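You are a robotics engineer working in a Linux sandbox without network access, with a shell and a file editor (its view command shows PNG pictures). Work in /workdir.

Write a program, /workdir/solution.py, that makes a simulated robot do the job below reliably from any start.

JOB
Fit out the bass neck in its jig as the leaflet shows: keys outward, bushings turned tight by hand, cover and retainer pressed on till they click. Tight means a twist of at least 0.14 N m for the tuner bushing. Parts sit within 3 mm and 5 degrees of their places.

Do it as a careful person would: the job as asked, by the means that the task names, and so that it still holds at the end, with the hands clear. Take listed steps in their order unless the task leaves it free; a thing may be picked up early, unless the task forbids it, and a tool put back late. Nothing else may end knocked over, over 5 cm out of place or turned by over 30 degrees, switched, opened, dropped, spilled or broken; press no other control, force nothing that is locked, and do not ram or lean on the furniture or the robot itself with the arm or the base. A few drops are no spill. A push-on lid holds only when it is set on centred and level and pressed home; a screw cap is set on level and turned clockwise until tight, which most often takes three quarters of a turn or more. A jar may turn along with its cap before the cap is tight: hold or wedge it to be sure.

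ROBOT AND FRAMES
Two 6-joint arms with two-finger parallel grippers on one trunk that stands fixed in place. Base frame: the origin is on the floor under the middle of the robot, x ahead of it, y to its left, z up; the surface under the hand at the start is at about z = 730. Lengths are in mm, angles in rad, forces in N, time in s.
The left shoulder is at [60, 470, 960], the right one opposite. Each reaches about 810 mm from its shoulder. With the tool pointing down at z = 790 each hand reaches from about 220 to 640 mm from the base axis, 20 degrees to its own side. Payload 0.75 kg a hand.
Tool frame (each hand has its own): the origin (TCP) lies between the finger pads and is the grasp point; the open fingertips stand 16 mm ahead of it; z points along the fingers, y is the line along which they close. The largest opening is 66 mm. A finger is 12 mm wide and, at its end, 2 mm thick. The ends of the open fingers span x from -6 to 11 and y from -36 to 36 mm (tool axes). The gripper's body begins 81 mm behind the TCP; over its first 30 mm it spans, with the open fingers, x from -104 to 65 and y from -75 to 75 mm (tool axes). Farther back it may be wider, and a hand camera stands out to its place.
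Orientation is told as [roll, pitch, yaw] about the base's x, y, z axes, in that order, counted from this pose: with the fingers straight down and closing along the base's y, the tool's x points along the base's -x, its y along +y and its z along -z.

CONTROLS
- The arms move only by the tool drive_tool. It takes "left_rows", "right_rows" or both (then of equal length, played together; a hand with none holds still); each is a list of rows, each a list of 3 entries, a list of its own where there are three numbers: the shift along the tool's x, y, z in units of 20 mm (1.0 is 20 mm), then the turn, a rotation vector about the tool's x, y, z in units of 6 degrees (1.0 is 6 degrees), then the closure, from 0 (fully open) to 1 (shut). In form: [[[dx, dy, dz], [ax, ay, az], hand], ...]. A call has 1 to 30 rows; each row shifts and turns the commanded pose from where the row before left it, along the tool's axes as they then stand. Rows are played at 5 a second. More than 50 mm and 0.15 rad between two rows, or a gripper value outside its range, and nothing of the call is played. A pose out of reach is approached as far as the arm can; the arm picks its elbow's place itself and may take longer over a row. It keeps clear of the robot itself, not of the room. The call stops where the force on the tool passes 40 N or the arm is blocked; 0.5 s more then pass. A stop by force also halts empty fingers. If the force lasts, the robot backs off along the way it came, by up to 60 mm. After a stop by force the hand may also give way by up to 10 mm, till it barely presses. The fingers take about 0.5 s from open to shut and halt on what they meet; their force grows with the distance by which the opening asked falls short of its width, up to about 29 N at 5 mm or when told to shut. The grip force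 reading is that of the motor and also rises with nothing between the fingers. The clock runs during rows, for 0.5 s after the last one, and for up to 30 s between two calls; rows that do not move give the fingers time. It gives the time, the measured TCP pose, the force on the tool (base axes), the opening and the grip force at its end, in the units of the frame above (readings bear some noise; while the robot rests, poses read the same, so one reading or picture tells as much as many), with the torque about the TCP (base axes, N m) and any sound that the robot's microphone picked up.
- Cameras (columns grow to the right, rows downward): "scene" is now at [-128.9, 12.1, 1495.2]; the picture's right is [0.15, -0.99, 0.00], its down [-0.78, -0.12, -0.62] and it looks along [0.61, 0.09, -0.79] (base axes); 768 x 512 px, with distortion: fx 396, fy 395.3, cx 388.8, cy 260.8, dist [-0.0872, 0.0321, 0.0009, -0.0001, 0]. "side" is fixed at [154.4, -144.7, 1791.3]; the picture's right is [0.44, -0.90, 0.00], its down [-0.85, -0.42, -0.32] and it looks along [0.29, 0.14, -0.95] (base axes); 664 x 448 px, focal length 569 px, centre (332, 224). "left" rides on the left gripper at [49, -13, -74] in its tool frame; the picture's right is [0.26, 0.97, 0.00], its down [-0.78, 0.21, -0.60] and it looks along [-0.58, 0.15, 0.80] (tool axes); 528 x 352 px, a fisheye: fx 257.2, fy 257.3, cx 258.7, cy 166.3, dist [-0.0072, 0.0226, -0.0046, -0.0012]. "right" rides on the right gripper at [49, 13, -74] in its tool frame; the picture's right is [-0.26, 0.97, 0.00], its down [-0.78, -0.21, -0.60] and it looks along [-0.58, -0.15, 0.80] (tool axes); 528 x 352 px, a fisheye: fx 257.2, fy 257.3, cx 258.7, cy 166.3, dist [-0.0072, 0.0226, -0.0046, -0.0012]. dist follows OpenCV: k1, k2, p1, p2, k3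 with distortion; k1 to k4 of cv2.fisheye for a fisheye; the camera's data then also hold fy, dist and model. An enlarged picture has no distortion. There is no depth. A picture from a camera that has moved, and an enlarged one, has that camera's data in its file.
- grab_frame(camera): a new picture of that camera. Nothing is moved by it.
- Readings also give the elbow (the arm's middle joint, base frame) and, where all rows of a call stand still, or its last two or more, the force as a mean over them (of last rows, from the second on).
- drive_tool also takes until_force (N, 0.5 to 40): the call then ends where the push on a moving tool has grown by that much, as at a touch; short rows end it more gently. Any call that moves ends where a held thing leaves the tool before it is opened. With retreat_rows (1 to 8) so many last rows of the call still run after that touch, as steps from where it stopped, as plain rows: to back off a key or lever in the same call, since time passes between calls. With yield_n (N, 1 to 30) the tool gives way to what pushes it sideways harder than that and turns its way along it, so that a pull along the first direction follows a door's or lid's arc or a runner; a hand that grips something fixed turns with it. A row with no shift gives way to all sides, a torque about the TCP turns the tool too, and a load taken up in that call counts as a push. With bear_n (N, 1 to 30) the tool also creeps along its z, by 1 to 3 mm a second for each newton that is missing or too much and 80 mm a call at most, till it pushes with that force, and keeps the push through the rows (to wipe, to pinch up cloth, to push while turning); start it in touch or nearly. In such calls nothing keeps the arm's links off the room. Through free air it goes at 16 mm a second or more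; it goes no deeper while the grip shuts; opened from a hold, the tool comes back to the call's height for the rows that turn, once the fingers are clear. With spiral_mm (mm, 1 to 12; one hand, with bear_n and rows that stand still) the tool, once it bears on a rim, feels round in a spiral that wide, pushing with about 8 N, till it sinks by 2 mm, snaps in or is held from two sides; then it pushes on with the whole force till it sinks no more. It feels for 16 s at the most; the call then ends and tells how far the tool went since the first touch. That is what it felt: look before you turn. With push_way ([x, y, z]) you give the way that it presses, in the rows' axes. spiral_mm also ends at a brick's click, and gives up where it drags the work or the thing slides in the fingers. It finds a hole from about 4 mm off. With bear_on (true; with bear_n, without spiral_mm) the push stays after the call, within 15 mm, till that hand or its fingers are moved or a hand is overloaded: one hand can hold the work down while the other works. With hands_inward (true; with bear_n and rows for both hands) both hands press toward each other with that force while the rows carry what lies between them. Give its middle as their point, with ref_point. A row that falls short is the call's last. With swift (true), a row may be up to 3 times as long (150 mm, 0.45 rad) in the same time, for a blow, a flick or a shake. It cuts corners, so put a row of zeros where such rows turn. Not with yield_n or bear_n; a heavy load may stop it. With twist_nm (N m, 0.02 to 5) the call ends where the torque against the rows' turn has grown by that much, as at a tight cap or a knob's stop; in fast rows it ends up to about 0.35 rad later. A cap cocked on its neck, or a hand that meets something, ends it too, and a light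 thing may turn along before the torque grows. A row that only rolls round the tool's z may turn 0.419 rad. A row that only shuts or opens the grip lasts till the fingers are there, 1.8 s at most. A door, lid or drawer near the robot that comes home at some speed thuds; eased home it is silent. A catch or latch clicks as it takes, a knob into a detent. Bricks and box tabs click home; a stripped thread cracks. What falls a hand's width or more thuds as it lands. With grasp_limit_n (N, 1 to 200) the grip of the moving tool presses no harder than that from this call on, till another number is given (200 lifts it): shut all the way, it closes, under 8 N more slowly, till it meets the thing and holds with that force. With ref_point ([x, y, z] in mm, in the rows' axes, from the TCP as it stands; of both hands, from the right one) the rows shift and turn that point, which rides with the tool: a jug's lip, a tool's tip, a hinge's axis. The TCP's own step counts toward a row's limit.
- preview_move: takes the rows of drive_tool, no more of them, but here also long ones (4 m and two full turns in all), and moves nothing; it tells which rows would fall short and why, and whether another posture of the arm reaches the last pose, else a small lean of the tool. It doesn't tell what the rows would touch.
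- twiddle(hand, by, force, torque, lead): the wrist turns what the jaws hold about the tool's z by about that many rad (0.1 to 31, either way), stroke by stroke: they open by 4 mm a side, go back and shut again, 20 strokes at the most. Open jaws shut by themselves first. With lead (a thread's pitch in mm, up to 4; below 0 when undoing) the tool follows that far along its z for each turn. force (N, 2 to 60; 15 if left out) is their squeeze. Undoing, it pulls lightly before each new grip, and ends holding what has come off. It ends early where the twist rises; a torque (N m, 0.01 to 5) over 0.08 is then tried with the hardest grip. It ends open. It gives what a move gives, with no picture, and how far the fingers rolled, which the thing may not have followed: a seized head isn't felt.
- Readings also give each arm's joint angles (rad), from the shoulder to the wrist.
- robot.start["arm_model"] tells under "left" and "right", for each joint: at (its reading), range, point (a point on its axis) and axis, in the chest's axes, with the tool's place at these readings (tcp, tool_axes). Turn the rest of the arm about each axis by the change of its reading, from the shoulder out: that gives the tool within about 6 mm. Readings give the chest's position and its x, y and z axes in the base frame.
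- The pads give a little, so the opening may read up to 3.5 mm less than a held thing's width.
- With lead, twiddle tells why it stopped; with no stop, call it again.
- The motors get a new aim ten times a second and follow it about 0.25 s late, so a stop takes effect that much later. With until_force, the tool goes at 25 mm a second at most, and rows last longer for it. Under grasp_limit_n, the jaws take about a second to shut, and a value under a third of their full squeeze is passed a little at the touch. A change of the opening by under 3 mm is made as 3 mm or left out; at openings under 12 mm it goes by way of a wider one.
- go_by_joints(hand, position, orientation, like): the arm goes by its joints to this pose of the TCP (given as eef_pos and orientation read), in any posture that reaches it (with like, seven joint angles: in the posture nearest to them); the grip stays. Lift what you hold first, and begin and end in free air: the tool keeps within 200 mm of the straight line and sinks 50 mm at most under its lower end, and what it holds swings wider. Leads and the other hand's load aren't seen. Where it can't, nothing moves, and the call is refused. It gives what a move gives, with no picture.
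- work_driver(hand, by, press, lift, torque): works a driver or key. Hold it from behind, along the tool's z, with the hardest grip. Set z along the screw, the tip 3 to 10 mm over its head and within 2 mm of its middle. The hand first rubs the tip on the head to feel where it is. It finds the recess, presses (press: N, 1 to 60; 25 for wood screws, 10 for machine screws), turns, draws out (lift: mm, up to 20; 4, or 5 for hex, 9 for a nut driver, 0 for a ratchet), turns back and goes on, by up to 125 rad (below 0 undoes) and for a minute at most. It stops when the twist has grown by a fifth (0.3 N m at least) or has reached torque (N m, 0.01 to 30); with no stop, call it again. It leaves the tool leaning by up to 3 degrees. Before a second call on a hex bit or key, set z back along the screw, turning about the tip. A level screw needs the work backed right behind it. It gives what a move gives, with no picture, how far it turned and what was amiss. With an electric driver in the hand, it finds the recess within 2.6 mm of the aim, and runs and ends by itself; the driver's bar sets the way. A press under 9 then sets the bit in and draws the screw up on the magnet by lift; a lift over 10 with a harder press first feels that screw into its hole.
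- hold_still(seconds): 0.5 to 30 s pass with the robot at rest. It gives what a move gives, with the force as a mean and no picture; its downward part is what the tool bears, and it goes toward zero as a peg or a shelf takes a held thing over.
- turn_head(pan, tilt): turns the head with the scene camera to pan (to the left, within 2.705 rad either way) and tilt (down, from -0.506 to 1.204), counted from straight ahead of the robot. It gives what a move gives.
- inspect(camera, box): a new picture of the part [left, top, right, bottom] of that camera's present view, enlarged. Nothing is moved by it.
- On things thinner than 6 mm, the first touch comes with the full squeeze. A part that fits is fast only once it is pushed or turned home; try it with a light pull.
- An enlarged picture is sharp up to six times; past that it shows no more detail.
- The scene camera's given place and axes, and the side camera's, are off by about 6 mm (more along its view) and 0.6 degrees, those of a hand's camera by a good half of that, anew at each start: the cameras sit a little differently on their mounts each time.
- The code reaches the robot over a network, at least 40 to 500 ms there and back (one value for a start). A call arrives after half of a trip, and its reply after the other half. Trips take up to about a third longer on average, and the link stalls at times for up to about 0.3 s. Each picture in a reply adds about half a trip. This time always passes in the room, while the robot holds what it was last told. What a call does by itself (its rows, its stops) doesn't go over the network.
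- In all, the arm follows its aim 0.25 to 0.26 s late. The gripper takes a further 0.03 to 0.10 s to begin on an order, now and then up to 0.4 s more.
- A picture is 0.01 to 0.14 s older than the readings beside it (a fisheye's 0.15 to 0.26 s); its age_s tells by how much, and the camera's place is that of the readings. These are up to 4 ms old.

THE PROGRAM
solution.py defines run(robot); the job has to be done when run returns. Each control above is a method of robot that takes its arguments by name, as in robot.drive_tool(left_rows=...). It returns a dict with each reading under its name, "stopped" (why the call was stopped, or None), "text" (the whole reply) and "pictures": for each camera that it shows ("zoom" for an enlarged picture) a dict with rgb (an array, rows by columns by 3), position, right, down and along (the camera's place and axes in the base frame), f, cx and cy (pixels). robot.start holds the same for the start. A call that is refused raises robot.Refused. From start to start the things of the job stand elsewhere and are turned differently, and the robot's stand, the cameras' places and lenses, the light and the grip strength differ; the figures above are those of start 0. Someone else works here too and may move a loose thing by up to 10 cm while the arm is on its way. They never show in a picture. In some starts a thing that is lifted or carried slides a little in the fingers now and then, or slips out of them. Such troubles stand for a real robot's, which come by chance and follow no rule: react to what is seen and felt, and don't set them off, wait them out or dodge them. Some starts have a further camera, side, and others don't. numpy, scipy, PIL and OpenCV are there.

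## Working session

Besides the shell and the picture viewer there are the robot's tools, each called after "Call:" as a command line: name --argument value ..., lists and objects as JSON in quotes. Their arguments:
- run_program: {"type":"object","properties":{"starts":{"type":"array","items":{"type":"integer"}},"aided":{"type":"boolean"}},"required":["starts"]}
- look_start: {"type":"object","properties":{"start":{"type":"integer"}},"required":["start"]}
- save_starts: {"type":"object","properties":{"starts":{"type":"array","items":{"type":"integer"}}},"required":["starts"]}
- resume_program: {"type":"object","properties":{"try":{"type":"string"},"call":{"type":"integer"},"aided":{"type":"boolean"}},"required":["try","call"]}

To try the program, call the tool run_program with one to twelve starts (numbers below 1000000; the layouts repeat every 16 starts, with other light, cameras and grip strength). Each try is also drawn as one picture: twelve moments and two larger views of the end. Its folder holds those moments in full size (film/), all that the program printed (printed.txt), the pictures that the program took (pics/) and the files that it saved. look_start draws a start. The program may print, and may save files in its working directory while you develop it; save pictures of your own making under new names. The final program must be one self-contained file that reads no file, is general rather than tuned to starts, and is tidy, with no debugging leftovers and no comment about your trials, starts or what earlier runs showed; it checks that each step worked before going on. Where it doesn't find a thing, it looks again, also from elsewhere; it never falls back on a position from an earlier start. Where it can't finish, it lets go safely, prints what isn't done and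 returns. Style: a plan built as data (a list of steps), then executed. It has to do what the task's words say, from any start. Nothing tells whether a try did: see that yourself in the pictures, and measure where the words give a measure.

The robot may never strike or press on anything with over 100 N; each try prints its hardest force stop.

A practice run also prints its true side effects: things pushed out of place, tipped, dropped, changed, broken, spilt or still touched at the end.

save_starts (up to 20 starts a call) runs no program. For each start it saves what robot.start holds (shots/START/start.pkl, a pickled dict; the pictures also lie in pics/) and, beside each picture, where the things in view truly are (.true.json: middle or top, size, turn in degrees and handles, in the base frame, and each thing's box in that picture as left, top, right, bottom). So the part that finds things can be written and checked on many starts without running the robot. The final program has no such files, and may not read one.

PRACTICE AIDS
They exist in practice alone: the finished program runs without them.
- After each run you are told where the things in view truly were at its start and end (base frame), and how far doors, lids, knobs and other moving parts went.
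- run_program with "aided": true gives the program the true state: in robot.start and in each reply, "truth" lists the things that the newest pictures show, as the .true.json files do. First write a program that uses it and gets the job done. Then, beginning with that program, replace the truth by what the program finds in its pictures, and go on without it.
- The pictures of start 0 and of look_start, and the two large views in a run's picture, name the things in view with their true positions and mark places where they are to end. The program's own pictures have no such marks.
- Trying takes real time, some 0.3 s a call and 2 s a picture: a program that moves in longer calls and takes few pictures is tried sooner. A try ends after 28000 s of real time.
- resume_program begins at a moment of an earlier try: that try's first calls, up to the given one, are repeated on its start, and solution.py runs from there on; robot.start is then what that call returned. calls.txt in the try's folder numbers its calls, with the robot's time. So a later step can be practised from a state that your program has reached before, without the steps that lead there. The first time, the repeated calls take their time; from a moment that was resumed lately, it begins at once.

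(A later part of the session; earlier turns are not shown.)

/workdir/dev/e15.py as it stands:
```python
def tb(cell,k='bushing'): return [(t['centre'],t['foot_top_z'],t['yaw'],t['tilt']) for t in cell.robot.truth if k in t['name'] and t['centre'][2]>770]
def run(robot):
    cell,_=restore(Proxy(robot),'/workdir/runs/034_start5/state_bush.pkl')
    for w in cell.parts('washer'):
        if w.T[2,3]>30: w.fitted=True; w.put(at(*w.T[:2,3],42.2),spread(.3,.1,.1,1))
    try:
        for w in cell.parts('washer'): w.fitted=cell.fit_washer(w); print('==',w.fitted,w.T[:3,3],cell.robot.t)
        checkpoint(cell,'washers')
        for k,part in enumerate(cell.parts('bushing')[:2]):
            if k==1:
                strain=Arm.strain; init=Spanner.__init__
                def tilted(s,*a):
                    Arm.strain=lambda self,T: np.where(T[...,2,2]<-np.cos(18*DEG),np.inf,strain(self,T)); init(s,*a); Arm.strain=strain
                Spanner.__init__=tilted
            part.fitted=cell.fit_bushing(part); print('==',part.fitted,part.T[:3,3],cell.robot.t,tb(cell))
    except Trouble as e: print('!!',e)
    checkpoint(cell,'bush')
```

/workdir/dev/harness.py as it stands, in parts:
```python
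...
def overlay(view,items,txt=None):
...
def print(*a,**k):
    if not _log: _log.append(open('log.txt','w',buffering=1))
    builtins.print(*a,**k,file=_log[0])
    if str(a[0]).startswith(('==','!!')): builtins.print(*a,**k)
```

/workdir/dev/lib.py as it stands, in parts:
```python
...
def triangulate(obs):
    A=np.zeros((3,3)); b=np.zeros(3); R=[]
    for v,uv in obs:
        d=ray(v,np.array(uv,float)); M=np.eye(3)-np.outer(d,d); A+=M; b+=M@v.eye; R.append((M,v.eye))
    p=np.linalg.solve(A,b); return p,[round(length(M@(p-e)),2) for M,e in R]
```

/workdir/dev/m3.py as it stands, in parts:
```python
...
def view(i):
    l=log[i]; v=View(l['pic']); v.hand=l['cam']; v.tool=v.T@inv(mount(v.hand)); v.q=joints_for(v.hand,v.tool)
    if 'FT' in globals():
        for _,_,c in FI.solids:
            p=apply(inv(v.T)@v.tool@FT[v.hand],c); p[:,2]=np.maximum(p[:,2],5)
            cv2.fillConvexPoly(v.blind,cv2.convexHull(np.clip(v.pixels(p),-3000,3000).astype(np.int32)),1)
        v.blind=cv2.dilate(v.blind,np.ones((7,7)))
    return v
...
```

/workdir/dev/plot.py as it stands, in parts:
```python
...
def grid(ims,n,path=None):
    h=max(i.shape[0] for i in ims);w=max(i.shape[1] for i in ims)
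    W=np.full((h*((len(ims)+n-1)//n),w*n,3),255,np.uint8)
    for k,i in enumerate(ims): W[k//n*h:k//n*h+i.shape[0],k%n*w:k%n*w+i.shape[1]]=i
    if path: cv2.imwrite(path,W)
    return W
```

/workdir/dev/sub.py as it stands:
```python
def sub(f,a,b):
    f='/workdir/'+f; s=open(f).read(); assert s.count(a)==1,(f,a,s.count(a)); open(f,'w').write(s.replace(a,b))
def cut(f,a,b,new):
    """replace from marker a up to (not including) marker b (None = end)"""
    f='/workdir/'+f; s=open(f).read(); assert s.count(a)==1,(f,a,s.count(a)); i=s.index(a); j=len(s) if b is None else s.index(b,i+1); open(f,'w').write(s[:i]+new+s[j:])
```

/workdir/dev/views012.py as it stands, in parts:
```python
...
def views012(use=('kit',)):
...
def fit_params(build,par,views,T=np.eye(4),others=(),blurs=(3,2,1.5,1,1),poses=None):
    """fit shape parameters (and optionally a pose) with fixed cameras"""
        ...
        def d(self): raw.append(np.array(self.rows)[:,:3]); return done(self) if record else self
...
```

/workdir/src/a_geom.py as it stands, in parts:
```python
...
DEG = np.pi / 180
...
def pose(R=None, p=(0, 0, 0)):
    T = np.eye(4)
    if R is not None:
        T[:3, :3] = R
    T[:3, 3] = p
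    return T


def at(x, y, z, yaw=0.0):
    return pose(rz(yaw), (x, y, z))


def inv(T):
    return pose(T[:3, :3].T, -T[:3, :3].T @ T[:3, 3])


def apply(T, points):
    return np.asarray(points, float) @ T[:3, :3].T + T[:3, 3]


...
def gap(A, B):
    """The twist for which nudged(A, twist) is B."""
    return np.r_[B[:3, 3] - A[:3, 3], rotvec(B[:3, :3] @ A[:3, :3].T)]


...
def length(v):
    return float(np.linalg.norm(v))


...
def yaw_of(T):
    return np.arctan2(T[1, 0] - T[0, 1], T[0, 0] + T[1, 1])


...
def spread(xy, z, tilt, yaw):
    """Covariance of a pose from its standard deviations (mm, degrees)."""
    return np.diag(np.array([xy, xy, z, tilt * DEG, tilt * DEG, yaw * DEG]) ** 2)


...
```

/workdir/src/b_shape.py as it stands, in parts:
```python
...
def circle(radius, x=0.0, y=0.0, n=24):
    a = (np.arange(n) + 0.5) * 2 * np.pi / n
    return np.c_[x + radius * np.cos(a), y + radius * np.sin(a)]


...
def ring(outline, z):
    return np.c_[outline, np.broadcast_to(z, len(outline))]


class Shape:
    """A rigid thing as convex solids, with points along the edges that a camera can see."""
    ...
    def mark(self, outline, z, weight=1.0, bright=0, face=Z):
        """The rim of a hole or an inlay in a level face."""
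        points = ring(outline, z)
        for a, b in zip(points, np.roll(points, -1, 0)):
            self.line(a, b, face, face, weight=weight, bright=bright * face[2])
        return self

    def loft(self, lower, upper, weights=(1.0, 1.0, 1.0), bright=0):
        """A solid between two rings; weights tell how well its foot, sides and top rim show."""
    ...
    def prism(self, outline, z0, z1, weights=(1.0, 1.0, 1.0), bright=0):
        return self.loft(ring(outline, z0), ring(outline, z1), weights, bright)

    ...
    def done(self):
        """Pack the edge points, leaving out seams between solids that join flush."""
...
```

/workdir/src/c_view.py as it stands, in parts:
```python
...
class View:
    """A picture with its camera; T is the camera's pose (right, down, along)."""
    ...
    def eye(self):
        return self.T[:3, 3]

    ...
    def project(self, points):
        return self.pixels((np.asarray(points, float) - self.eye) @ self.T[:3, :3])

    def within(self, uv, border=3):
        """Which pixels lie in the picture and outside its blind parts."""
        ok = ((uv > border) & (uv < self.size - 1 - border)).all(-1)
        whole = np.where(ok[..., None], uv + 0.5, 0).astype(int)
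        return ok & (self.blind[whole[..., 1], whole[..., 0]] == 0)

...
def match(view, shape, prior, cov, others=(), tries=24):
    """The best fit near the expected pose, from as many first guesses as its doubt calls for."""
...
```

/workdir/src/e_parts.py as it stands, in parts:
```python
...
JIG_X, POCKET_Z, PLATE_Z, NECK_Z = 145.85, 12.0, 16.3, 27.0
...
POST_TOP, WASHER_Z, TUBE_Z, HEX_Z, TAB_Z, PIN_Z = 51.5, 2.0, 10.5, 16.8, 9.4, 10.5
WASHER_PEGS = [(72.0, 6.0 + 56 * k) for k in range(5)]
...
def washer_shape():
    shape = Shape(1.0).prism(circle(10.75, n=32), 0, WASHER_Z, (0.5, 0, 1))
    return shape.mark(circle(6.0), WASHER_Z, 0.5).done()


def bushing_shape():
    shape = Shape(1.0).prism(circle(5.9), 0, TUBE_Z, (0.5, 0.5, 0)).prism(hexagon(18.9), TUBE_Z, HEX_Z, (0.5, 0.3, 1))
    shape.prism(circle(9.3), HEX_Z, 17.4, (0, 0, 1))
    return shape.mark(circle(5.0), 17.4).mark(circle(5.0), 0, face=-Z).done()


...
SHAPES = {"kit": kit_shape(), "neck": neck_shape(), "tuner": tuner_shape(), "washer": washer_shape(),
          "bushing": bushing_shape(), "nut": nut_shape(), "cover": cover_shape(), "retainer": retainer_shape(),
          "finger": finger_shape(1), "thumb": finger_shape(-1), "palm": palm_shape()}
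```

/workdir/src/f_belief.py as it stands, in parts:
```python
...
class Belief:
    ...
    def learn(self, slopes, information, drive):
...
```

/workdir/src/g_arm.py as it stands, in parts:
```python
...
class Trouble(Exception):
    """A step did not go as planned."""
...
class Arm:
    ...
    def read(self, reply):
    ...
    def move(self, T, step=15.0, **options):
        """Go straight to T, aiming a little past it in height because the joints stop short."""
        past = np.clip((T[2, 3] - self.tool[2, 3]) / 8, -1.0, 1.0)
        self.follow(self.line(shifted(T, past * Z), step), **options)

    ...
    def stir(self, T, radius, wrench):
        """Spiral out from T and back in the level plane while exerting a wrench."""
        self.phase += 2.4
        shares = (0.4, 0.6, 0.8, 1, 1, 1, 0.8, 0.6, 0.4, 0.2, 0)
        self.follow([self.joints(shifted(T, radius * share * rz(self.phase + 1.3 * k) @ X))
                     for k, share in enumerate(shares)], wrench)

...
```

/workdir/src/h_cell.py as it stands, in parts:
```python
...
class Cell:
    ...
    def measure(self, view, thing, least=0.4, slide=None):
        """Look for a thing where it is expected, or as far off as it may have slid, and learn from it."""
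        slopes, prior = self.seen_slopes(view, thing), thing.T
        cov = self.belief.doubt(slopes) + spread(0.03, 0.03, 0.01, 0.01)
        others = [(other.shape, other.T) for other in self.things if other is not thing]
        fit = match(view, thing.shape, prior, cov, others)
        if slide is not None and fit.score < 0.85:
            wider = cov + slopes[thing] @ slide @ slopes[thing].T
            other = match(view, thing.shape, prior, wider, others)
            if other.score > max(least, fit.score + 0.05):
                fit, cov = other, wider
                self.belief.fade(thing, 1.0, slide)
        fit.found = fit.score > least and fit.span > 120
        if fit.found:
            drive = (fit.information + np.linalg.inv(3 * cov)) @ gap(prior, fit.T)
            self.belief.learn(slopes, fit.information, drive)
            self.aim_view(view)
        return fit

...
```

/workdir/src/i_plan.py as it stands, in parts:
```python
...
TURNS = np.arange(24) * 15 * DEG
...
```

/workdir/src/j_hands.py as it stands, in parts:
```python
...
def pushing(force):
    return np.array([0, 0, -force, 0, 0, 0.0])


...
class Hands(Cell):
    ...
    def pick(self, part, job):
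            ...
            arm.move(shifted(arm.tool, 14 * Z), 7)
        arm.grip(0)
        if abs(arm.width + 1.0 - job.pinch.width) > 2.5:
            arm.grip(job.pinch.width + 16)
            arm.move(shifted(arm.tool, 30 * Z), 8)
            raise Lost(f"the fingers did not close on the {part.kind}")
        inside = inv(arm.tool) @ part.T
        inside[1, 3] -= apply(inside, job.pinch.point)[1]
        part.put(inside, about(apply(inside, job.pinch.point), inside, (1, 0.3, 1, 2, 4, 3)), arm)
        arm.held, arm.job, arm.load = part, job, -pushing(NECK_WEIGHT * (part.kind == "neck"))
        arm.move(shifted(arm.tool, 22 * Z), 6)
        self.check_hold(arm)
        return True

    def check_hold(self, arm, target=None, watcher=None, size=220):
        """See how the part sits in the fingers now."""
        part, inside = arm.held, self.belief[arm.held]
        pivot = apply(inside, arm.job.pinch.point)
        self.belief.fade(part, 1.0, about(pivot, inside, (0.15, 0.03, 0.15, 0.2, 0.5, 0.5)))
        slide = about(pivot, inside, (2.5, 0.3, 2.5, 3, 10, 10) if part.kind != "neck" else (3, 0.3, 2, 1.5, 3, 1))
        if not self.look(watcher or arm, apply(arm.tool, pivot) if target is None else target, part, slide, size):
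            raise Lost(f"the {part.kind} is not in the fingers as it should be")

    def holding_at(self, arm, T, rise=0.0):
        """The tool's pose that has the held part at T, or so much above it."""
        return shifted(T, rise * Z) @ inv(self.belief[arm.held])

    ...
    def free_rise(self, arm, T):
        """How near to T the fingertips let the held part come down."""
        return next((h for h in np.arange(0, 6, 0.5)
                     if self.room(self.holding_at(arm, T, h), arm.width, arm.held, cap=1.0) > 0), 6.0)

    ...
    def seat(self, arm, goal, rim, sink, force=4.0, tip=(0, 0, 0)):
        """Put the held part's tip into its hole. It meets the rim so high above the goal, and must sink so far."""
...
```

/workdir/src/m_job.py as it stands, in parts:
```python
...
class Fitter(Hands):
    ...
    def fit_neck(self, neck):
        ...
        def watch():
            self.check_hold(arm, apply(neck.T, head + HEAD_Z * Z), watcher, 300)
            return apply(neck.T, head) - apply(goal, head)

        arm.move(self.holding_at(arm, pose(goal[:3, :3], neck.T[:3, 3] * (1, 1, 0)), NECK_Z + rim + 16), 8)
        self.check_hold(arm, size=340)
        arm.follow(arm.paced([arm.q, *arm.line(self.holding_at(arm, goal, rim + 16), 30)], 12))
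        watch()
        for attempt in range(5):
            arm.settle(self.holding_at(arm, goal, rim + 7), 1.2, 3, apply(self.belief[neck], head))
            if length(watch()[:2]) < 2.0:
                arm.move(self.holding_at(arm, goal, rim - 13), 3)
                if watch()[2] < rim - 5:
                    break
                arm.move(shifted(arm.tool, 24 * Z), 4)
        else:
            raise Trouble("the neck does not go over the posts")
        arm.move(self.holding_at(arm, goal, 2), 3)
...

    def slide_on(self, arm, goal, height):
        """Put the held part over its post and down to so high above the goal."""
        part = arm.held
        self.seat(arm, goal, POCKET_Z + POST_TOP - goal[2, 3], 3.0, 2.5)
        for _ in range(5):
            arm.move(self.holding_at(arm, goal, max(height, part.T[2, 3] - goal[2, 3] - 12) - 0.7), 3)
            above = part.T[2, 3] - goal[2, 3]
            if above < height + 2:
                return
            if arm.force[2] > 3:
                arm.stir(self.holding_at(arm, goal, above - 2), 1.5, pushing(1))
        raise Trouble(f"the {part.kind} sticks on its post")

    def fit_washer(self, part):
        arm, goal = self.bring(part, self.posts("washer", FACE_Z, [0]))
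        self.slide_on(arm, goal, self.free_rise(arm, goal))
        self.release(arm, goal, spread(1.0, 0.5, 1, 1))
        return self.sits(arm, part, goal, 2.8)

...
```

View /tmp/a.png

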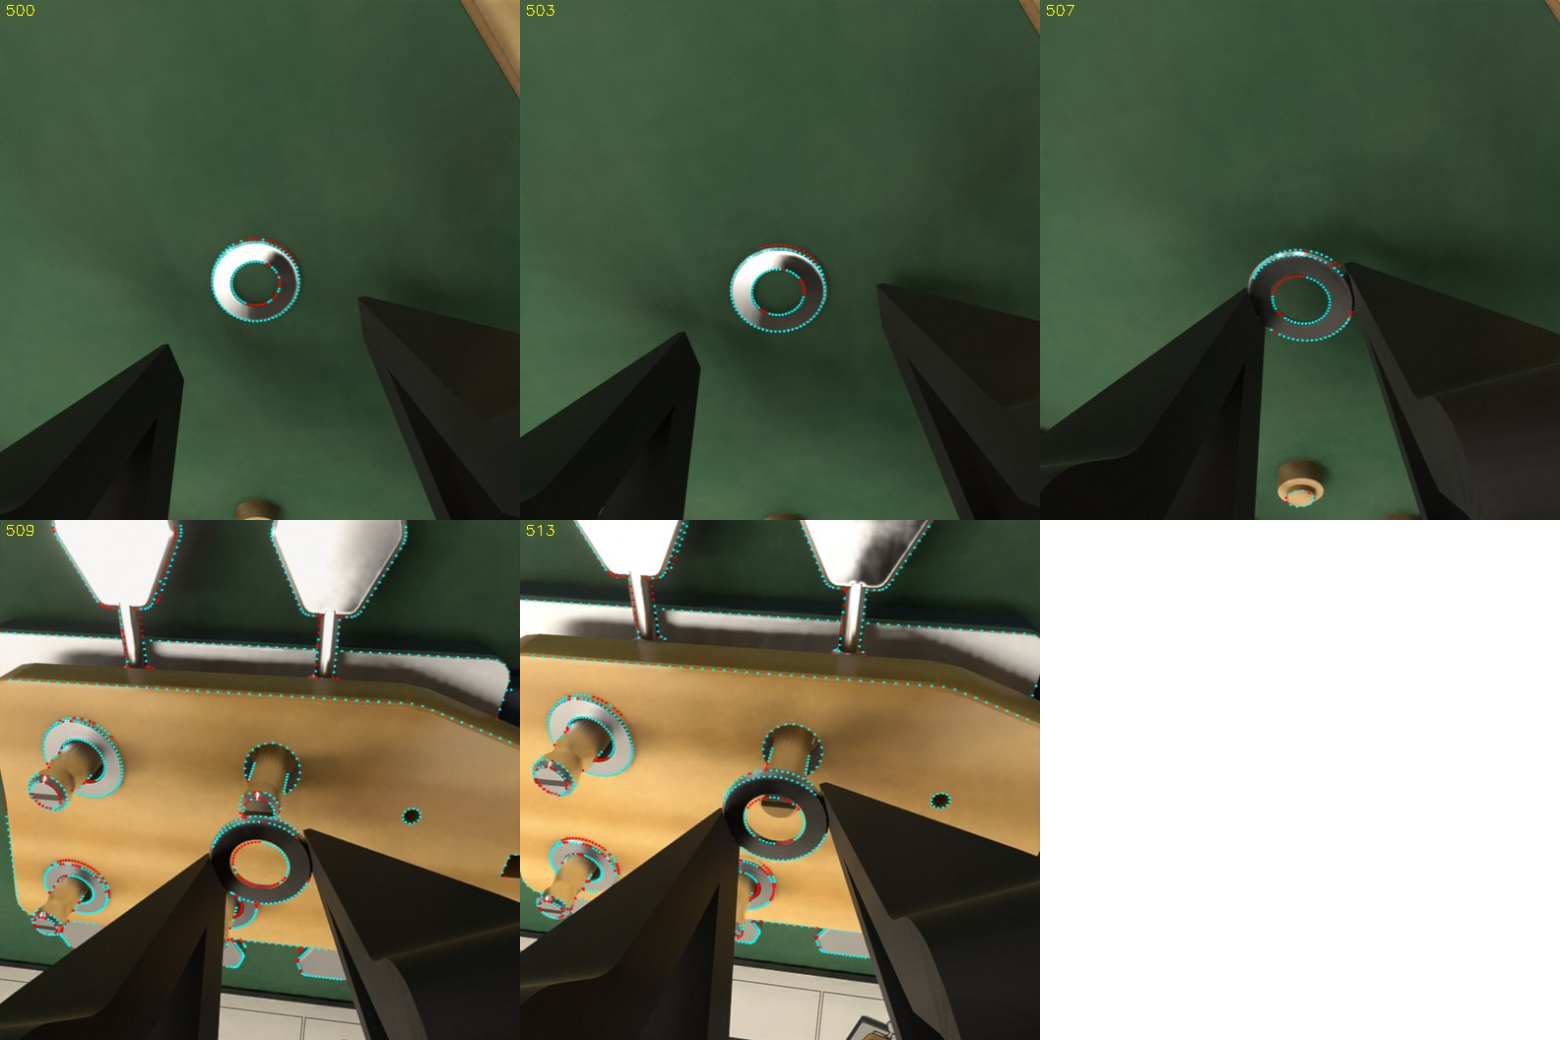

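```bash
cd /workdir; cat dev/views012.py; cat dev/m6.py | head -60; cat dev/e5.py | head -60
```

```text
exec(open('/workdir/dev/lib.py').read())
def views012(use=('kit',)):
    log=pickle.load(open('/workdir/runs/012_start10/log.pkl','rb'))
    class Fake:
        start=pickle.load(open('/workdir/shots/10/start.pkl','rb'))
        def inspect(s,camera,box): return {'pictures':{'zoom':s.pic}}
    rb=Fake(); c=Cell(rb); B=c.belief
    [a.stand(inv(at(296,93,741,.005))) for a in c.arms.values()]
    neck=Thing('neck',B,np.eye(4),spread(.3,.1,.05,.1)); c.things.append(neck); V={}
    for rep in range(2):
      for h,order in (('right',list(range(16,96,2))),('left',list(range(130,178,2))+list(range(96,130,2)))):
        a=c.arms[h]
        if not rep: a.read(log[order[0]]['r']); rb.pic=log[order[0]]['pic']; c.measure_fingers(a)
        for n,i in enumerate(order):
            a.read(log[i]['r']); v=c.placed(View(log[i+rep]['pic']),a)
            for x in (c.kit,neck):
                if x.kind in use: c.measure(v,x,.55)
            v.tag=log[i]['tag']; V[i+rep]=v
    return V,c
def fit_params(build,par,views,T=np.eye(4),others=(),blurs=(3,2,1.5,1,1),poses=None):
    """fit shape parameters (and optionally a pose) with fixed cameras"""
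    from scipy.spatial import cKDTree
    par=dict(par); keys=list(par); orig=Shape.line; done=Shape.done; counts=[]
    def make(p,record):
        if record: counts.clear()
        it=iter(counts); raw=[]
        def line(self,a,b,face,other,smooth=False,weight=1.0,bright=0):
            a,b=np.asarray(a,float),np.asarray(b,float); size=length(b-a)
            if record: n=max(1,int(round(size/self.step))); counts.append(n)
            else: n=next(it)
            for k in range(n): self.rows.append(np.r_[a+(b-a)*(k+.5)/n,(b-a)/size,face,other,smooth,weight*size/n,bright])
            return self
        def d(self): raw.append(np.array(self.rows)[:,:3]); return done(self) if record else self
        Shape.line=line; Shape.done=d
        try: S=build(**p)
        finally: Shape.line=orig; Shape.done=done
        return S,raw[-1]
    p0=dict(par); n=len(keys)
    for blur in blurs:
        S,raw=make(par,True); tree=cKDTree(raw); dP=np.stack([(make({**par,k:par[k]+.01},False)[1]-raw)/.01 for k in keys],-1); trs=[]
        for v in views:
            U=getattr(v,'pose',T); t=Trace(v,S,U,others,most=1500).search(2.5*blur+2)
            if len(t.uv): trs.append((t,np.einsum('ni,nik->nk',t.jacobian[:,:3]@U[:3,:3],dP[tree.query(t.points)[1]])))
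        x=np.zeros(n)
        for _ in range(5):
            H=np.eye(n)/4; b=(np.array([p0[k]-par[k] for k in keys])-x)/4
            for t,J in trs:
                miss,sure=t.pull(J@x,np.hypot(blur,.2*t.scale)); w=sure*t.span/12/(.15*blur**2+(.12*t.scale)**2); H+=J.T@(J*w[:,None]); b+=J.T@(w*miss)
            x+=np.linalg.solve(H,b)
        for i,k in enumerate(keys): par[k]+=x[i]
    print(' '.join(f'{k}={par[k]:.2f}±{s:.2f}' for k,s in zip(keys,np.sqrt(np.diag(np.linalg.inv(H))))))
    return par,make(par,True)[0]
exec(open('/workdir/dev/m5.py').read().split("if __name__=='__main__':\n    shots")[0])
def G(p): globals().update({'_'+k:v for k,v in p.items()}); return Shape(1.)
def hexagon(af): a=np.arange(6)*np.pi/3; return af/np.sqrt(3)*np.c_[np.cos(a),np.sin(a)]
def bushing(p):
    S=G(p); return S.prism(circle(_tr),0,_z0,(.5,.5,0)).prism(hexagon(_af),_z0,_z1,(.5,.3,1)).prism(circle(_cr),_z1,_z2,(0,0,1)).mark(circle(_br),_z2).done()
def nut(p):
    S=G(p); S.prism(rectangle(-_l,_l,-_w,_w),0,_h,(.5,.5,1))
    for k in range(-2,3): S.line((k*_g,-_w,_h),(k*_g,_w,_h),Z,Z,weight=.01)
    return S.done()
def cover(p):
    S=G(p); return S.prism(rounded([[-_w0,-_l],[_w0,-_l],[_w1,_l],[-_w1,_l]],_r),_z0,_z1,(1,0,1)).done()
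def retainer(p):
    S=G(p); return S.prism(circle(_pr,n=12),0,_z0,(.5,1,0)).prism(circle(_r),_z0,_z1,(1,1,1)).loft(ring(circle(_r),_z1),ring(circle(_r2),_z2),(0,0,1)).done()
ids=range(16,96); ims=[]
shots=[]
for x,y,z,yaw in ((385,-323,0,-72),(415,-405,-10,21),(445,-332,0,-158),(485,-402,-10,-1)):
    T=at(x-294,y-95,z,yaw*DEG); shots.append(dict(views=gather(apply(T,(0,0,15)),ids,200),T=T,cov=spread(2,.05,.1,2)))
p,S=bundle(bushing,dict(tr=6.3,z0=10,af=19,z1=16,cr=9.2,z2=17,br=5),'tr z0 af z1 cr z2 br'.split(),shots,blurs=(4,3,2,1.5,1.2),sig=1.); ims+=show(S,shots,16,4)
T=at(72,-259,0,104*DEG); shots=[dict(views=gather(apply(T,(0,0,5)),list(ids)+list(range(162,178)),200),T=T,cov=spread(2,.05,.1,2))]
p,S=bundle(nut,dict(l=22.5,w=2.5,h=9,g=9),'l w h'.split(),shots,blurs=(4,3,2,1.5,1.2),sig=1.); ims+=show(S,shots,28,4)
c,e=triangulate([(kview(61),(228,215)),(kview(71),(383,346))]); print(c,e)
T=at(c[0],c[1],0); shots=[dict(views=gather(c,ids,200),T=T,cov=spread(2,.05,.1,2))]
p,S=bundle(cover,dict(w0=7,w1=11,l=16,r=3,z0=c[2]-3,z1=c[2]),'w0 w1 l r z0 z1'.split(),shots,blurs=(8,6,4,3,2,1.5,1.2),sig=1.); ims+=show(S,shots,22,4); print(shots[0]['T'])
c,e=triangulate([(kview(85),(385.5,443)),(kview(65),(267,395))]); print(c,e)
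T=at(c[0],c[1],-10); shots=[dict(views=gather(c,ids,200),T=T,cov=spread(2,.05,.1,2))]
h=c[2]+10
p,S=bundle(retainer,dict(pr=2,z0=h-7,r=7,z1=h-1,r2=6,z2=h),'pr z0 r z1 r2 z2'.split(),shots,blurs=(4,3,2,1.5,1.2),sig=1.); ims+=show(S,shots,16,4)
grid(ims,4,'/tmp/a.png')
def run(robot):
    cell,x=restore(Proxy(robot),'/workdir/runs/020_start5/state_hover.pkl'); part,c=x['part'],x['c']; a=c.arm; rng=np.random.default_rng(1)
    aim=lambda h,d=(0,0,0): shifted(c.goal,h*Z+d)@inv(cell.belief[part])
    for trial in range(12):
        d=np.r_[rng.normal(size=2)*.6,0]; t0=cell.robot.t
        a.move(aim(3.5,d),3); s=[six(gap(c.goal,part.T))]
        if trial%3<2:
            F=(3,6)[trial%3]
            for n in range(4):
                if part.T[2,3]-c.goal[2,3]<1.5: break
                r=np.array([.8,1.2,1.6,2,2,2,1.6,1.2,.8,.4,0])*(1+.3*n); an=np.arange(len(r))*1.3+n
                a.follow([a.joints(aim(2,np.array([q*np.cos(w),q*np.sin(w),0]))) for q,w in zip(r,an)],np.r_[0,0,-F,0,0,0]); s.append(str(gap(c.goal,part.T)[:3]))
        else:
            a.play([a.aim]*2,bear_n=8,spiral_mm=3,push_way=(a.tool[:3,:3].T@-Z).tolist()); s.append(str(gap(c.goal,part.T)[:3])); print(a.reply['text'][:10],a.reply['stopped'],[l for l in a.reply['text'].split('\n') if 'spiral' in l or 'touch' in l])
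            a.aim=a.lead(a.q,0.)
        print(trial,trial%3,*s,'F',a.force,'t',round(cell.robot.t-t0,1))
        a.move(shifted(a.tool,14*Z),4); a.jump(aim(10)); H=cell.belief[part].copy(); cell.belief.fade(part,1,spread(.5,.5,1,2)); look(cell,a,c.goal[:3,3],near_things(cell,0,[part])); print('    slid',six(gap(H,cell.belief[part])))
        a.settle(aim(7),.6,2)
```

```bash
cd /workdir; cat > /tmp/p.py <<'E'
exec(open('/workdir/dev/sub.py').read())
sub('src/e_parts.py','''    shape = Shape(1.0).prism(circle(10.75, n=32), 0, WASHER_Z, (0.5, 0, 1))
    return shape.mark(circle(6.0), WASHER_Z, 0.5).done()''','''    shape = Shape(1.0).prism(circle(10.75, n=32), 0, 1.5, (1, 0, 0.6))
    shape.loft(ring(circle(10.75, n=32), 1.5), ring(circle(10.2, n=32), WASHER_Z), (0, 0, 0.4))
    return shape.mark(circle(6.3), WASHER_Z, 0.7).done()''')
E
python /tmp/p.py; cat > /tmp/w.py <<'E'
exec(open('/workdir/dev/views012.py').read())
V,c=views012()
pickle.dump({k:(v.T,v.blind) for k,v in V.items()},open('/workdir/dev/V012.pkl','wb'))
ims=[]
for x,y in WASHER_PEGS:
    T=at(x,y,8)
    good=[(k,v) for k,v in V.items() if k%2 and v.within(v.project(T[:3,3]),40) and length(v.eye-T[:3,3])<170]
    print(x,y,[(k,round(length(v.eye-T[:3,3]))) for k,v in good])
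    for k,v in good[:3]:
        u=v.project(T[:3,3]); r=15*v.f[0]/length(v.eye-T[:3,3])
        ims.append(cv2.resize(overlay(v,[],box=(u[0]-r,u[1]-r,u[0]+r,u[1]+r),txt=str(k)),(300,300),interpolation=cv2.INTER_CUBIC))
grid(ims[:15],5,'/tmp/a.png')
E
python /tmp/w.py
```

```text
72.0 6.0 [(93, 145)]
72.0 62.0 [(97, 146), (99, 165), (101, 153), (103, 155), (105, 140)]
72.0 118.0 [(97, 113), (99, 129), (101, 131), (103, 123), (105, 145), (107, 128), (109, 165)]
72.0 174.0 [(107, 164)]
72.0 230.0 []
```

View /tmp/a.png

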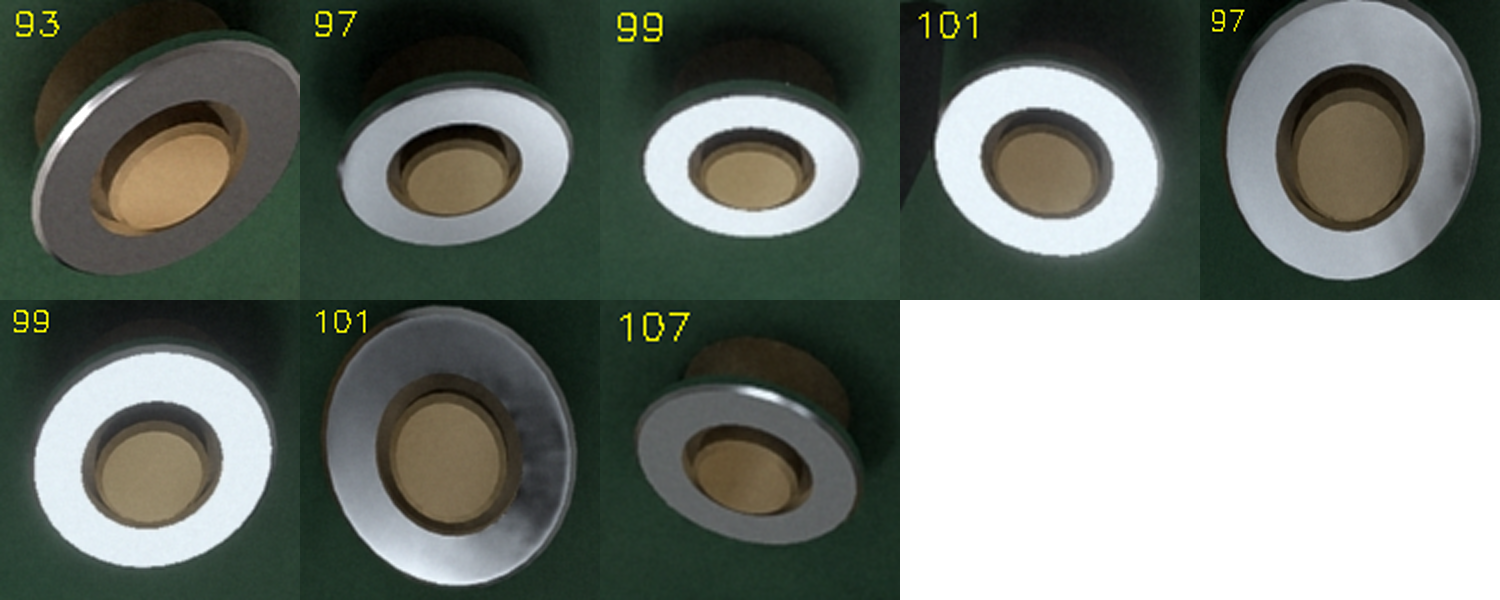

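```bash
cd /workdir; cat >> dev/views012.py <<'E'
def cached012():
    log=pickle.load(open('/workdir/runs/012_start10/log.pkl','rb')); V={}
    for k,(T,b) in pickle.load(open('/workdir/dev/V012.pkl','rb')).items():
        v=V[k]=View(log[k]['pic']); v.T,v.blind=T,b
    return V
def seeing(V,p,far=170): return [v for k,v in V.items() if k%2 and v.within(v.project(p),40) and length(v.eye-p)<far]
def close(v,p,r,items=(),size=300,txt=None):
    u=v.project(p); r=r*v.f[0]/length(v.eye-p); x0,y0=max(0,int(u[0]-r)),max(0,int(u[1]-r))
    return overlay(v,items,k=size/(2*r),box=(x0,y0,x0+2*r,y0+2*r),txt=txt)
E
cat > /tmp/w.py <<'E'
exec(open('/workdir/dev/views012.py').read())
import copy
V=cached012()
def build(R,r,b,h,c):
    s=Shape(1.0).prism(circle(R,n=32),0,h-c,(1,0,.3)); s.loft(ring(circle(R,n=32),h-c),ring(circle(r,n=32),h),(0,0,1)); return s.mark(circle(b),h).done()
par=dict(R=10.75,r=10.2,b=6.3,h=2,c=.5); vs=[]
for x,y in WASHER_PEGS:
    for v in seeing(V,np.array([x,y,8.])): v=copy.copy(v); v.pose=at(x,y,8); vs.append(v)
for it in range(3):
    S=build(**par)
    for v in vs: f=match(v,S,v.pose,spread(1,.05,.05,.1)); v.pose=f.T; v.s=f.score
    par,S=fit_params(build,par,vs,blurs=(1.5,1,1))
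print([round(v.s,2) for v in vs])
grid([close(v,v.pose[:3,3],14,[(S,v.pose)]) for v in vs[:10]],5,'/tmp/a.png')
E
python /tmp/w.py
```

```text
R=10.55±0.01 r=10.20±2.00 b=6.32±0.01 h=1.92±0.02 c=0.00±0.04
R=10.51±0.01 r=10.20±2.00 b=6.31±0.01 h=1.94±0.02 c=-0.00±0.04
R=10.48±0.01 r=10.20±2.00 b=6.30±0.01 h=1.96±0.02 c=-0.00±0.04
[np.float64(0.7), np.float64(0.79), np.float64(0.8), np.float64(0.64), np.float64(0.79), np.float64(0.78), np.float64(0.79), np.float64(0.75), np.float64(0.75), np.float64(0.8), np.float64(0.72), np.float64(0.72), np.float64(0.73), np.float64(0.7)]
```

View /tmp/a.png

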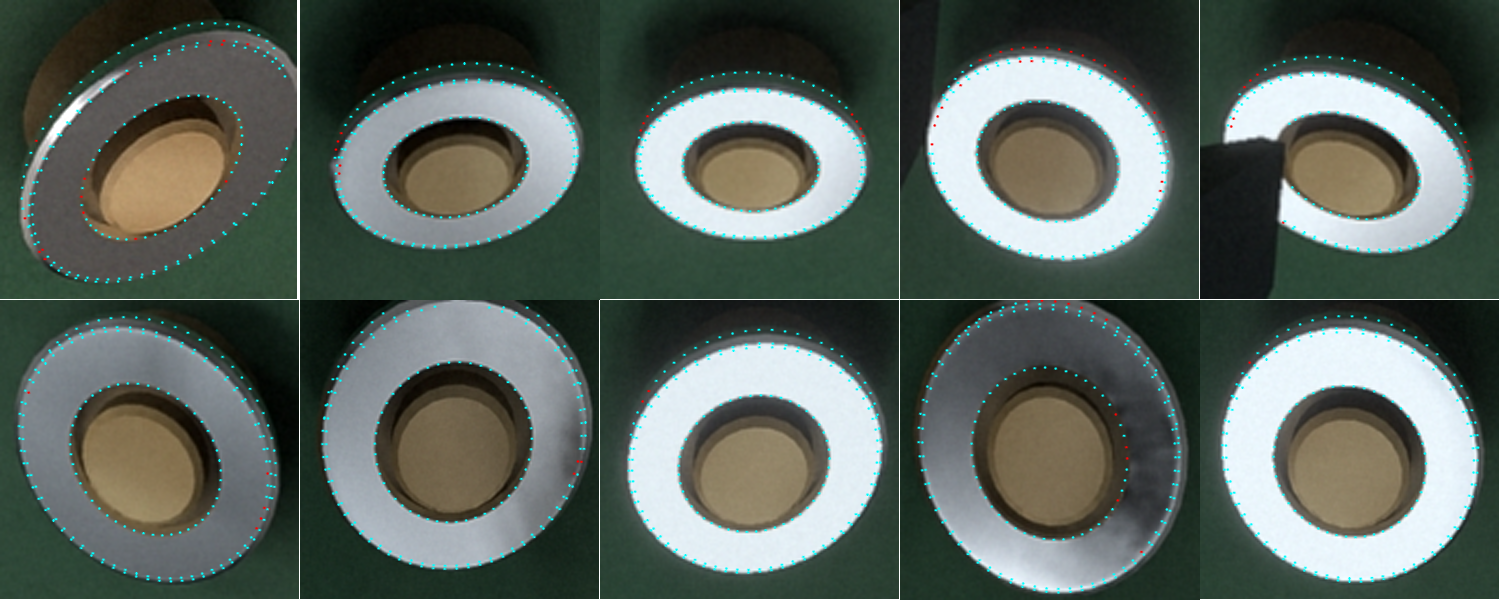

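```bash
cd /workdir; cat > /tmp/p.py <<'E'
exec(open('/workdir/dev/sub.py').read())
cut('src/e_parts.py','    shape = Shape(1.0).prism(circle(10.75','\n\ndef bushing_shape','''    shape = Shape(1.0).prism(circle(10.75, n=32), 0, 1.5, (0.3, 0, 0.5))
    shape.loft(ring(circle(10.75, n=32), 1.5), ring(circle(10.25, n=32), WASHER_Z), (0, 0, 1))
    return shape.mark(circle(6.3), WASHER_Z).done()
''')
E
python /tmp/p.py; cat > /tmp/w.py <<'E'
exec(open('/workdir/dev/views012.py').read())
import copy
V=cached012(); ims=[]
c,e=triangulate([(V[61],(228,215)),(V[71],(383,346))]); d,e=triangulate([(V[85],(385.5,443)),(V[65],(267,395))])
P={}
for kind,T,r in (('bushing',at(385-294,-323-95,0,-72*DEG),16),('nut',at(72,-259,0,104*DEG),26),('cover',at(c[0],c[1],0),21),('retainer',at(d[0],d[1],-10),15)):
    S=SHAPES[kind]; vs=sorted(seeing(V,apply(T,S.middle),220),key=lambda v:length(v.eye-T[:3,3]))[:6]
    if kind=='cover': T=max((match(vs[0],S,T@at(0,0,0,a),spread(2,.1,.1,10)) for a in TURNS),key=lambda f:f.score).T
    for v in vs[::-1]: T=match(v,S,T,spread(2,.1,.1,3)).T
    P[kind]=T; print(kind,T[:3,3],yaw_of(T)/DEG)
    for v in vs[:5]:
        f=match(v,S,T,spread(1,.05,.1,2)); ims.append(close(v,apply(T,S.middle),r,[(S,f.T)],310,'%.2f'%f.score))
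    ims+=[ims[-1]*0]*(-len(ims)%5)
pickle.dump(P,open('/tmp/P.pkl','wb'))
grid(ims,5,'/tmp/a.png')
E
python /tmp/w.py
```

```text
bushing [  90.47 -418.29    0.1 ] -72.02143691615248
nut [  71.56 -259.61   -0.08] 104.1620091555206
cover [ -15.82 -448.36   -0.6 ] -0.2029142275434929
retainer [  21.34 -501.3   -10.57] -0.39849100409269983
```

View /tmp/a.png

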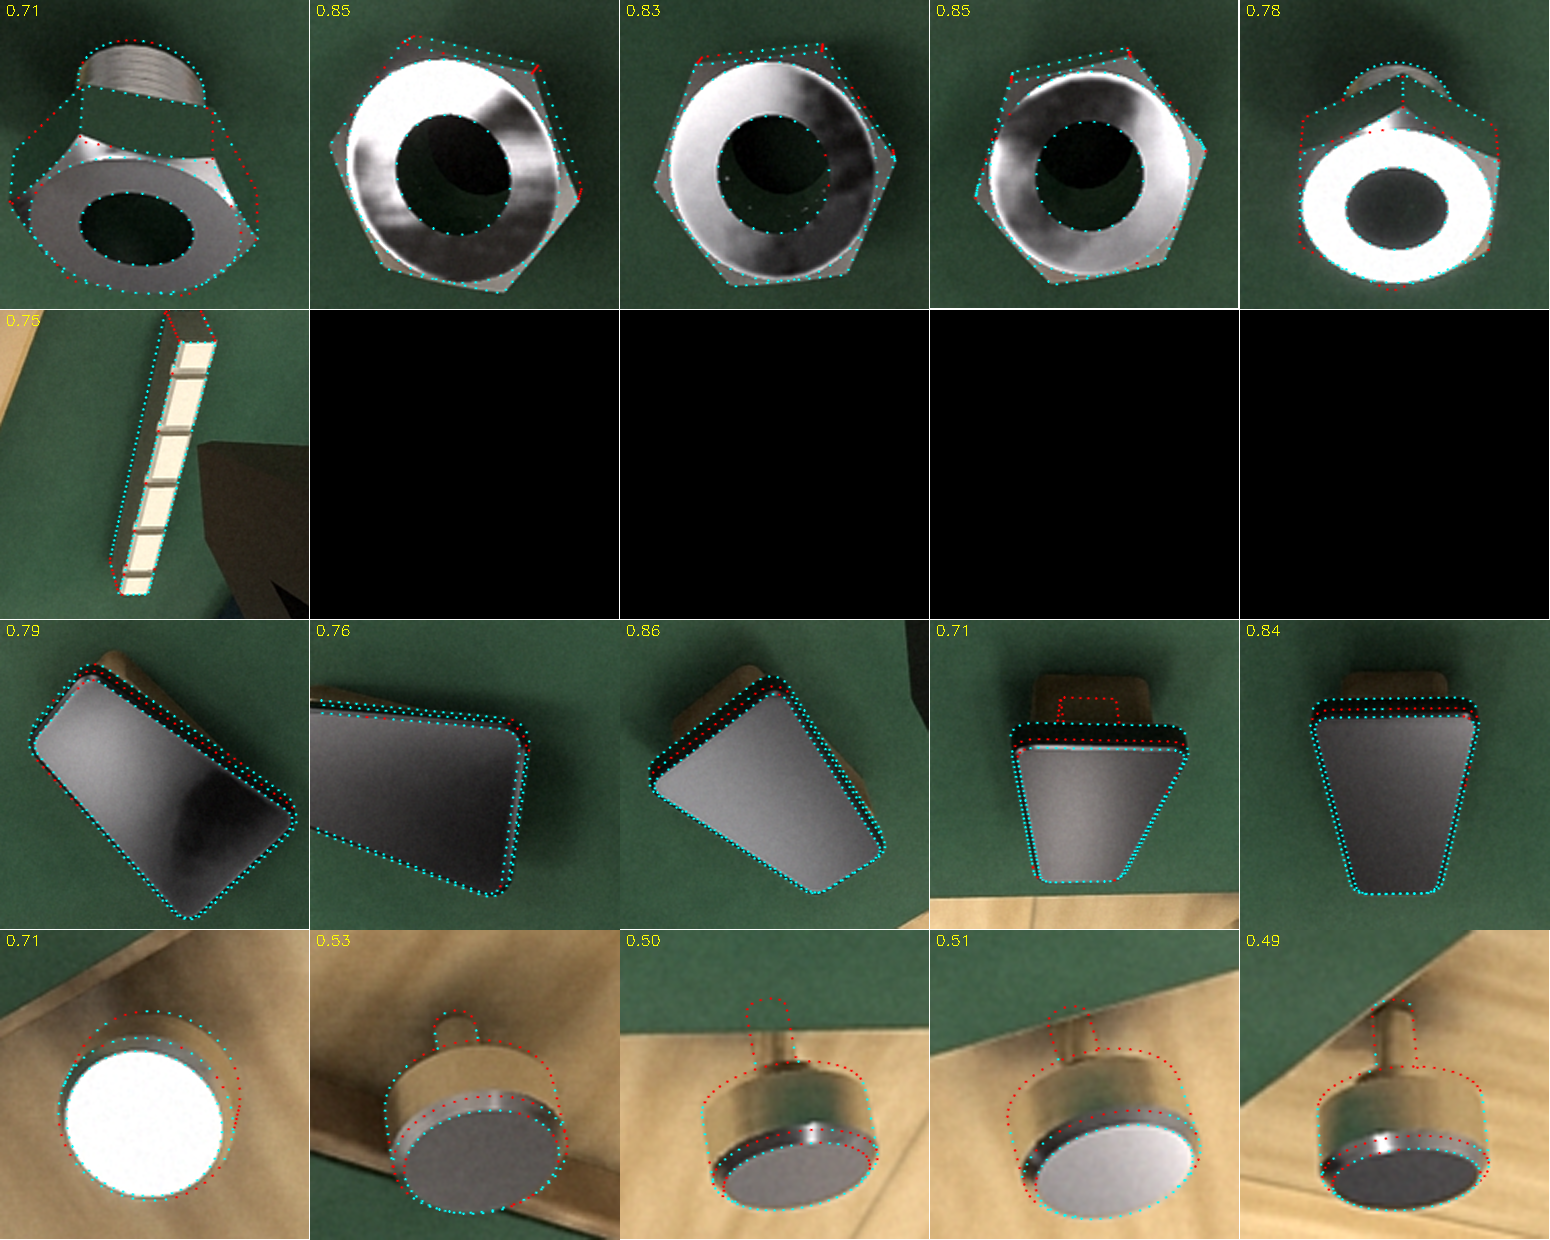

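```bash
cd /workdir; cat > /tmp/p.py <<'E'
exec(open('/workdir/dev/sub.py').read())
sub('src/h_cell.py','''            if other.score > max(least, fit.score + 0.05):''','''            if other.score > max(least, fit.score + 0.07):''')
sub('src/h_cell.py','''            drive = (fit.information + np.linalg.inv(3 * cov)) @ gap(prior, fit.T)
            self.belief.learn(slopes, fit.information, drive)''','''            ray, error = np.r_[fit.T[:3, 3] - view.eye, 0, 0, 0], 0.15 / thing.shape.radius
            trust = np.linalg.inv(np.eye(6) + fit.information @ (np.outer(ray, ray) + np.diag([0, 0, 0, 9, 9, 1])) * error ** 2)
            drive = (fit.information + np.linalg.inv(3 * cov)) @ gap(prior, fit.T)
            self.belief.learn(slopes, trust @ fit.information, trust @ drive)''')
sub('src/j_hands.py','(1, 0.3, 1, 2, 4, 3)','(1, 0.3, 0.7, 0.8, 4, 3)')
sub('src/j_hands.py','(0.15, 0.03, 0.15, 0.2, 0.5, 0.5)','(0.15, 0.03, 0.1, 0.05, 0.5, 0.3)')
sub('src/j_hands.py','(2.5, 0.3, 2.5, 3, 10, 10)','(2.5, 0.3, 2, 1, 10, 6)')
sub('src/m_job.py','''    def slide_on(self, arm, goal, height):
        """Put the held part over its post and down to so high above the goal."""
        part = arm.held
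        self.seat(arm, goal, POCKET_Z + POST_TOP - goal[2, 3], 3.0, 2.5)
''','''    def slide_on(self, arm, goal, height):
        """Put the held part over its post and down to so high above the goal, as far as the fingers allow."""
        part = arm.held
        self.seat(arm, goal, POCKET_Z + POST_TOP - goal[2, 3], 3.0, 2.5)
        height = max(height, self.free_rise(arm, goal))
''')
sub('src/m_job.py','''            if above < height + 2:
                return
            if arm.force[2] > 3:
                arm.stir(self.holding_at(arm, goal, above - 2), 1.5, pushing(1))
        raise Trouble(f"the {part.kind} sticks on its post")''','''            if above < height + 2 + 0.5 * attempt:
                return
            if arm.force[2] > 3:
                arm.stir(self.holding_at(arm, goal, above - 2), 1.5, pushing(1))
        raise Trouble(f"the {part.kind} sticks on its post")''')
sub('src/m_job.py','''        for _ in range(5):
            arm.move(self.holding_at(arm, goal, max''','''        for attempt in range(5):
            arm.move(self.holding_at(arm, goal, max''')
sub('src/m_job.py','self.slide_on(arm, goal, self.free_rise(arm, goal))','self.slide_on(arm, goal, 0.0)')
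E
python /tmp/p.py; dev/mk dev/common.py dev/e15.py
```

```text
(no output)
```

Call:
resume_program --try "034_start5" --call 498 --aided true

```text
start 5: the program ran to its end; ended at 1627 s after 173 calls; force stops 0; side effects: none; picture: runs/036_start5/film.png
truly, at the start (base frame, mm): bass neck middle [344.0, 45.0, 753.0], turned -90.0 degrees; bass tuner middle [626.0, 381.0, 766.0], turned 45.0 degrees; tuner washer middle [416.0, 275.0, 749.0], turned -90.0 degrees; bass tuner middle [590.0, 278.0, 766.0], turned -90.0 degrees; tuner washer middle [416.0, 219.0, 749.0], turned -90.0 degrees; bass tuner middle [590.0, 216.0, 766.0], turned -90.0 degrees; tuner washer middle [416.0, 163.0, 749.0], turned -90.0 degrees; bass tuner middle [590.0, 154.0, 766.0], turned -90.0 degrees; tuner washer middle [416.0, 107.0, 749.0], turned -90.0 degrees; bass tuner middle [590.0, 92.0, 766.0], turned -90.0 degrees; tuner washer middle [416.0, 51.0, 749.0], turned -90.0 degrees; bone nut middle [358.0, -315.0, 744.0], turned 92.0 degrees; tuner bushing middle [405.0, -327.0, 748.0], turned -4.0 degrees; tuner bushing middle [453.0, -403.0, 748.0], turned -90.0 degrees; tuner bushing middle [504.0, -376.0, 748.0], turned 120.0 degrees; tuner bushing middle [541.0, -403.0, 748.0], turned -90.0 degrees
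truly, at the end (base frame, mm): bass neck middle [490.0, 46.0, 780.0], turned -90.0 degrees; bass tuner middle [447.0, -186.0, 778.0], turned 91.0 degrees; tuner washer middle [468.0, -244.0, 783.0], turned -107.0 degrees; bass tuner middle [447.0, -237.0, 778.0], turned 89.0 degrees; tuner washer middle [469.0, -193.0, 783.0], turned 133.0 degrees; bass tuner middle [536.0, -161.0, 778.0], turned -90.0 degrees; tuner washer middle [515.0, -258.0, 783.0], turned 149.0 degrees; bass tuner middle [536.0, -213.0, 778.0], turned -91.0 degrees; tuner washer middle [514.0, -155.0, 783.0], turned -166.0 degrees; bass tuner middle [536.0, -266.0, 778.0], turned -93.0 degrees; tuner washer middle [514.0, -206.0, 783.0], turned -88.0 degrees; bone nut middle [358.0, -315.0, 744.0], turned 92.0 degrees; tuner bushing middle [515.0, -258.0, 782.0], turned -25.0 degrees; tuner bushing middle [468.0, -244.0, 782.0], turned -157.0 degrees; tuner bushing middle [504.0, -376.0, 748.0], turned 120.0 degrees; tuner bushing middle [541.0, -403.0, 748.0], turned -90.0 degrees
== True [ 123.94 -237.58   42.37] 1152.7
== checkpoint washers call 519 t 1152.7
== True [ 168.88 -304.11   33.81] 1340.2 [([514.0, -259.0, 782.0], [773.0, 791.0], -25.0, 0)]
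== True [ 122.97 -290.05   32.75] 1626.1 [([515.0, -258.0, 782.0], [773.0, 790.0], -25.0, 0), ([468.0, -244.0, 782.0], [773.0, 791.0], -157.0, 0)]
== checkpoint bush call 671 t 1626.1
```

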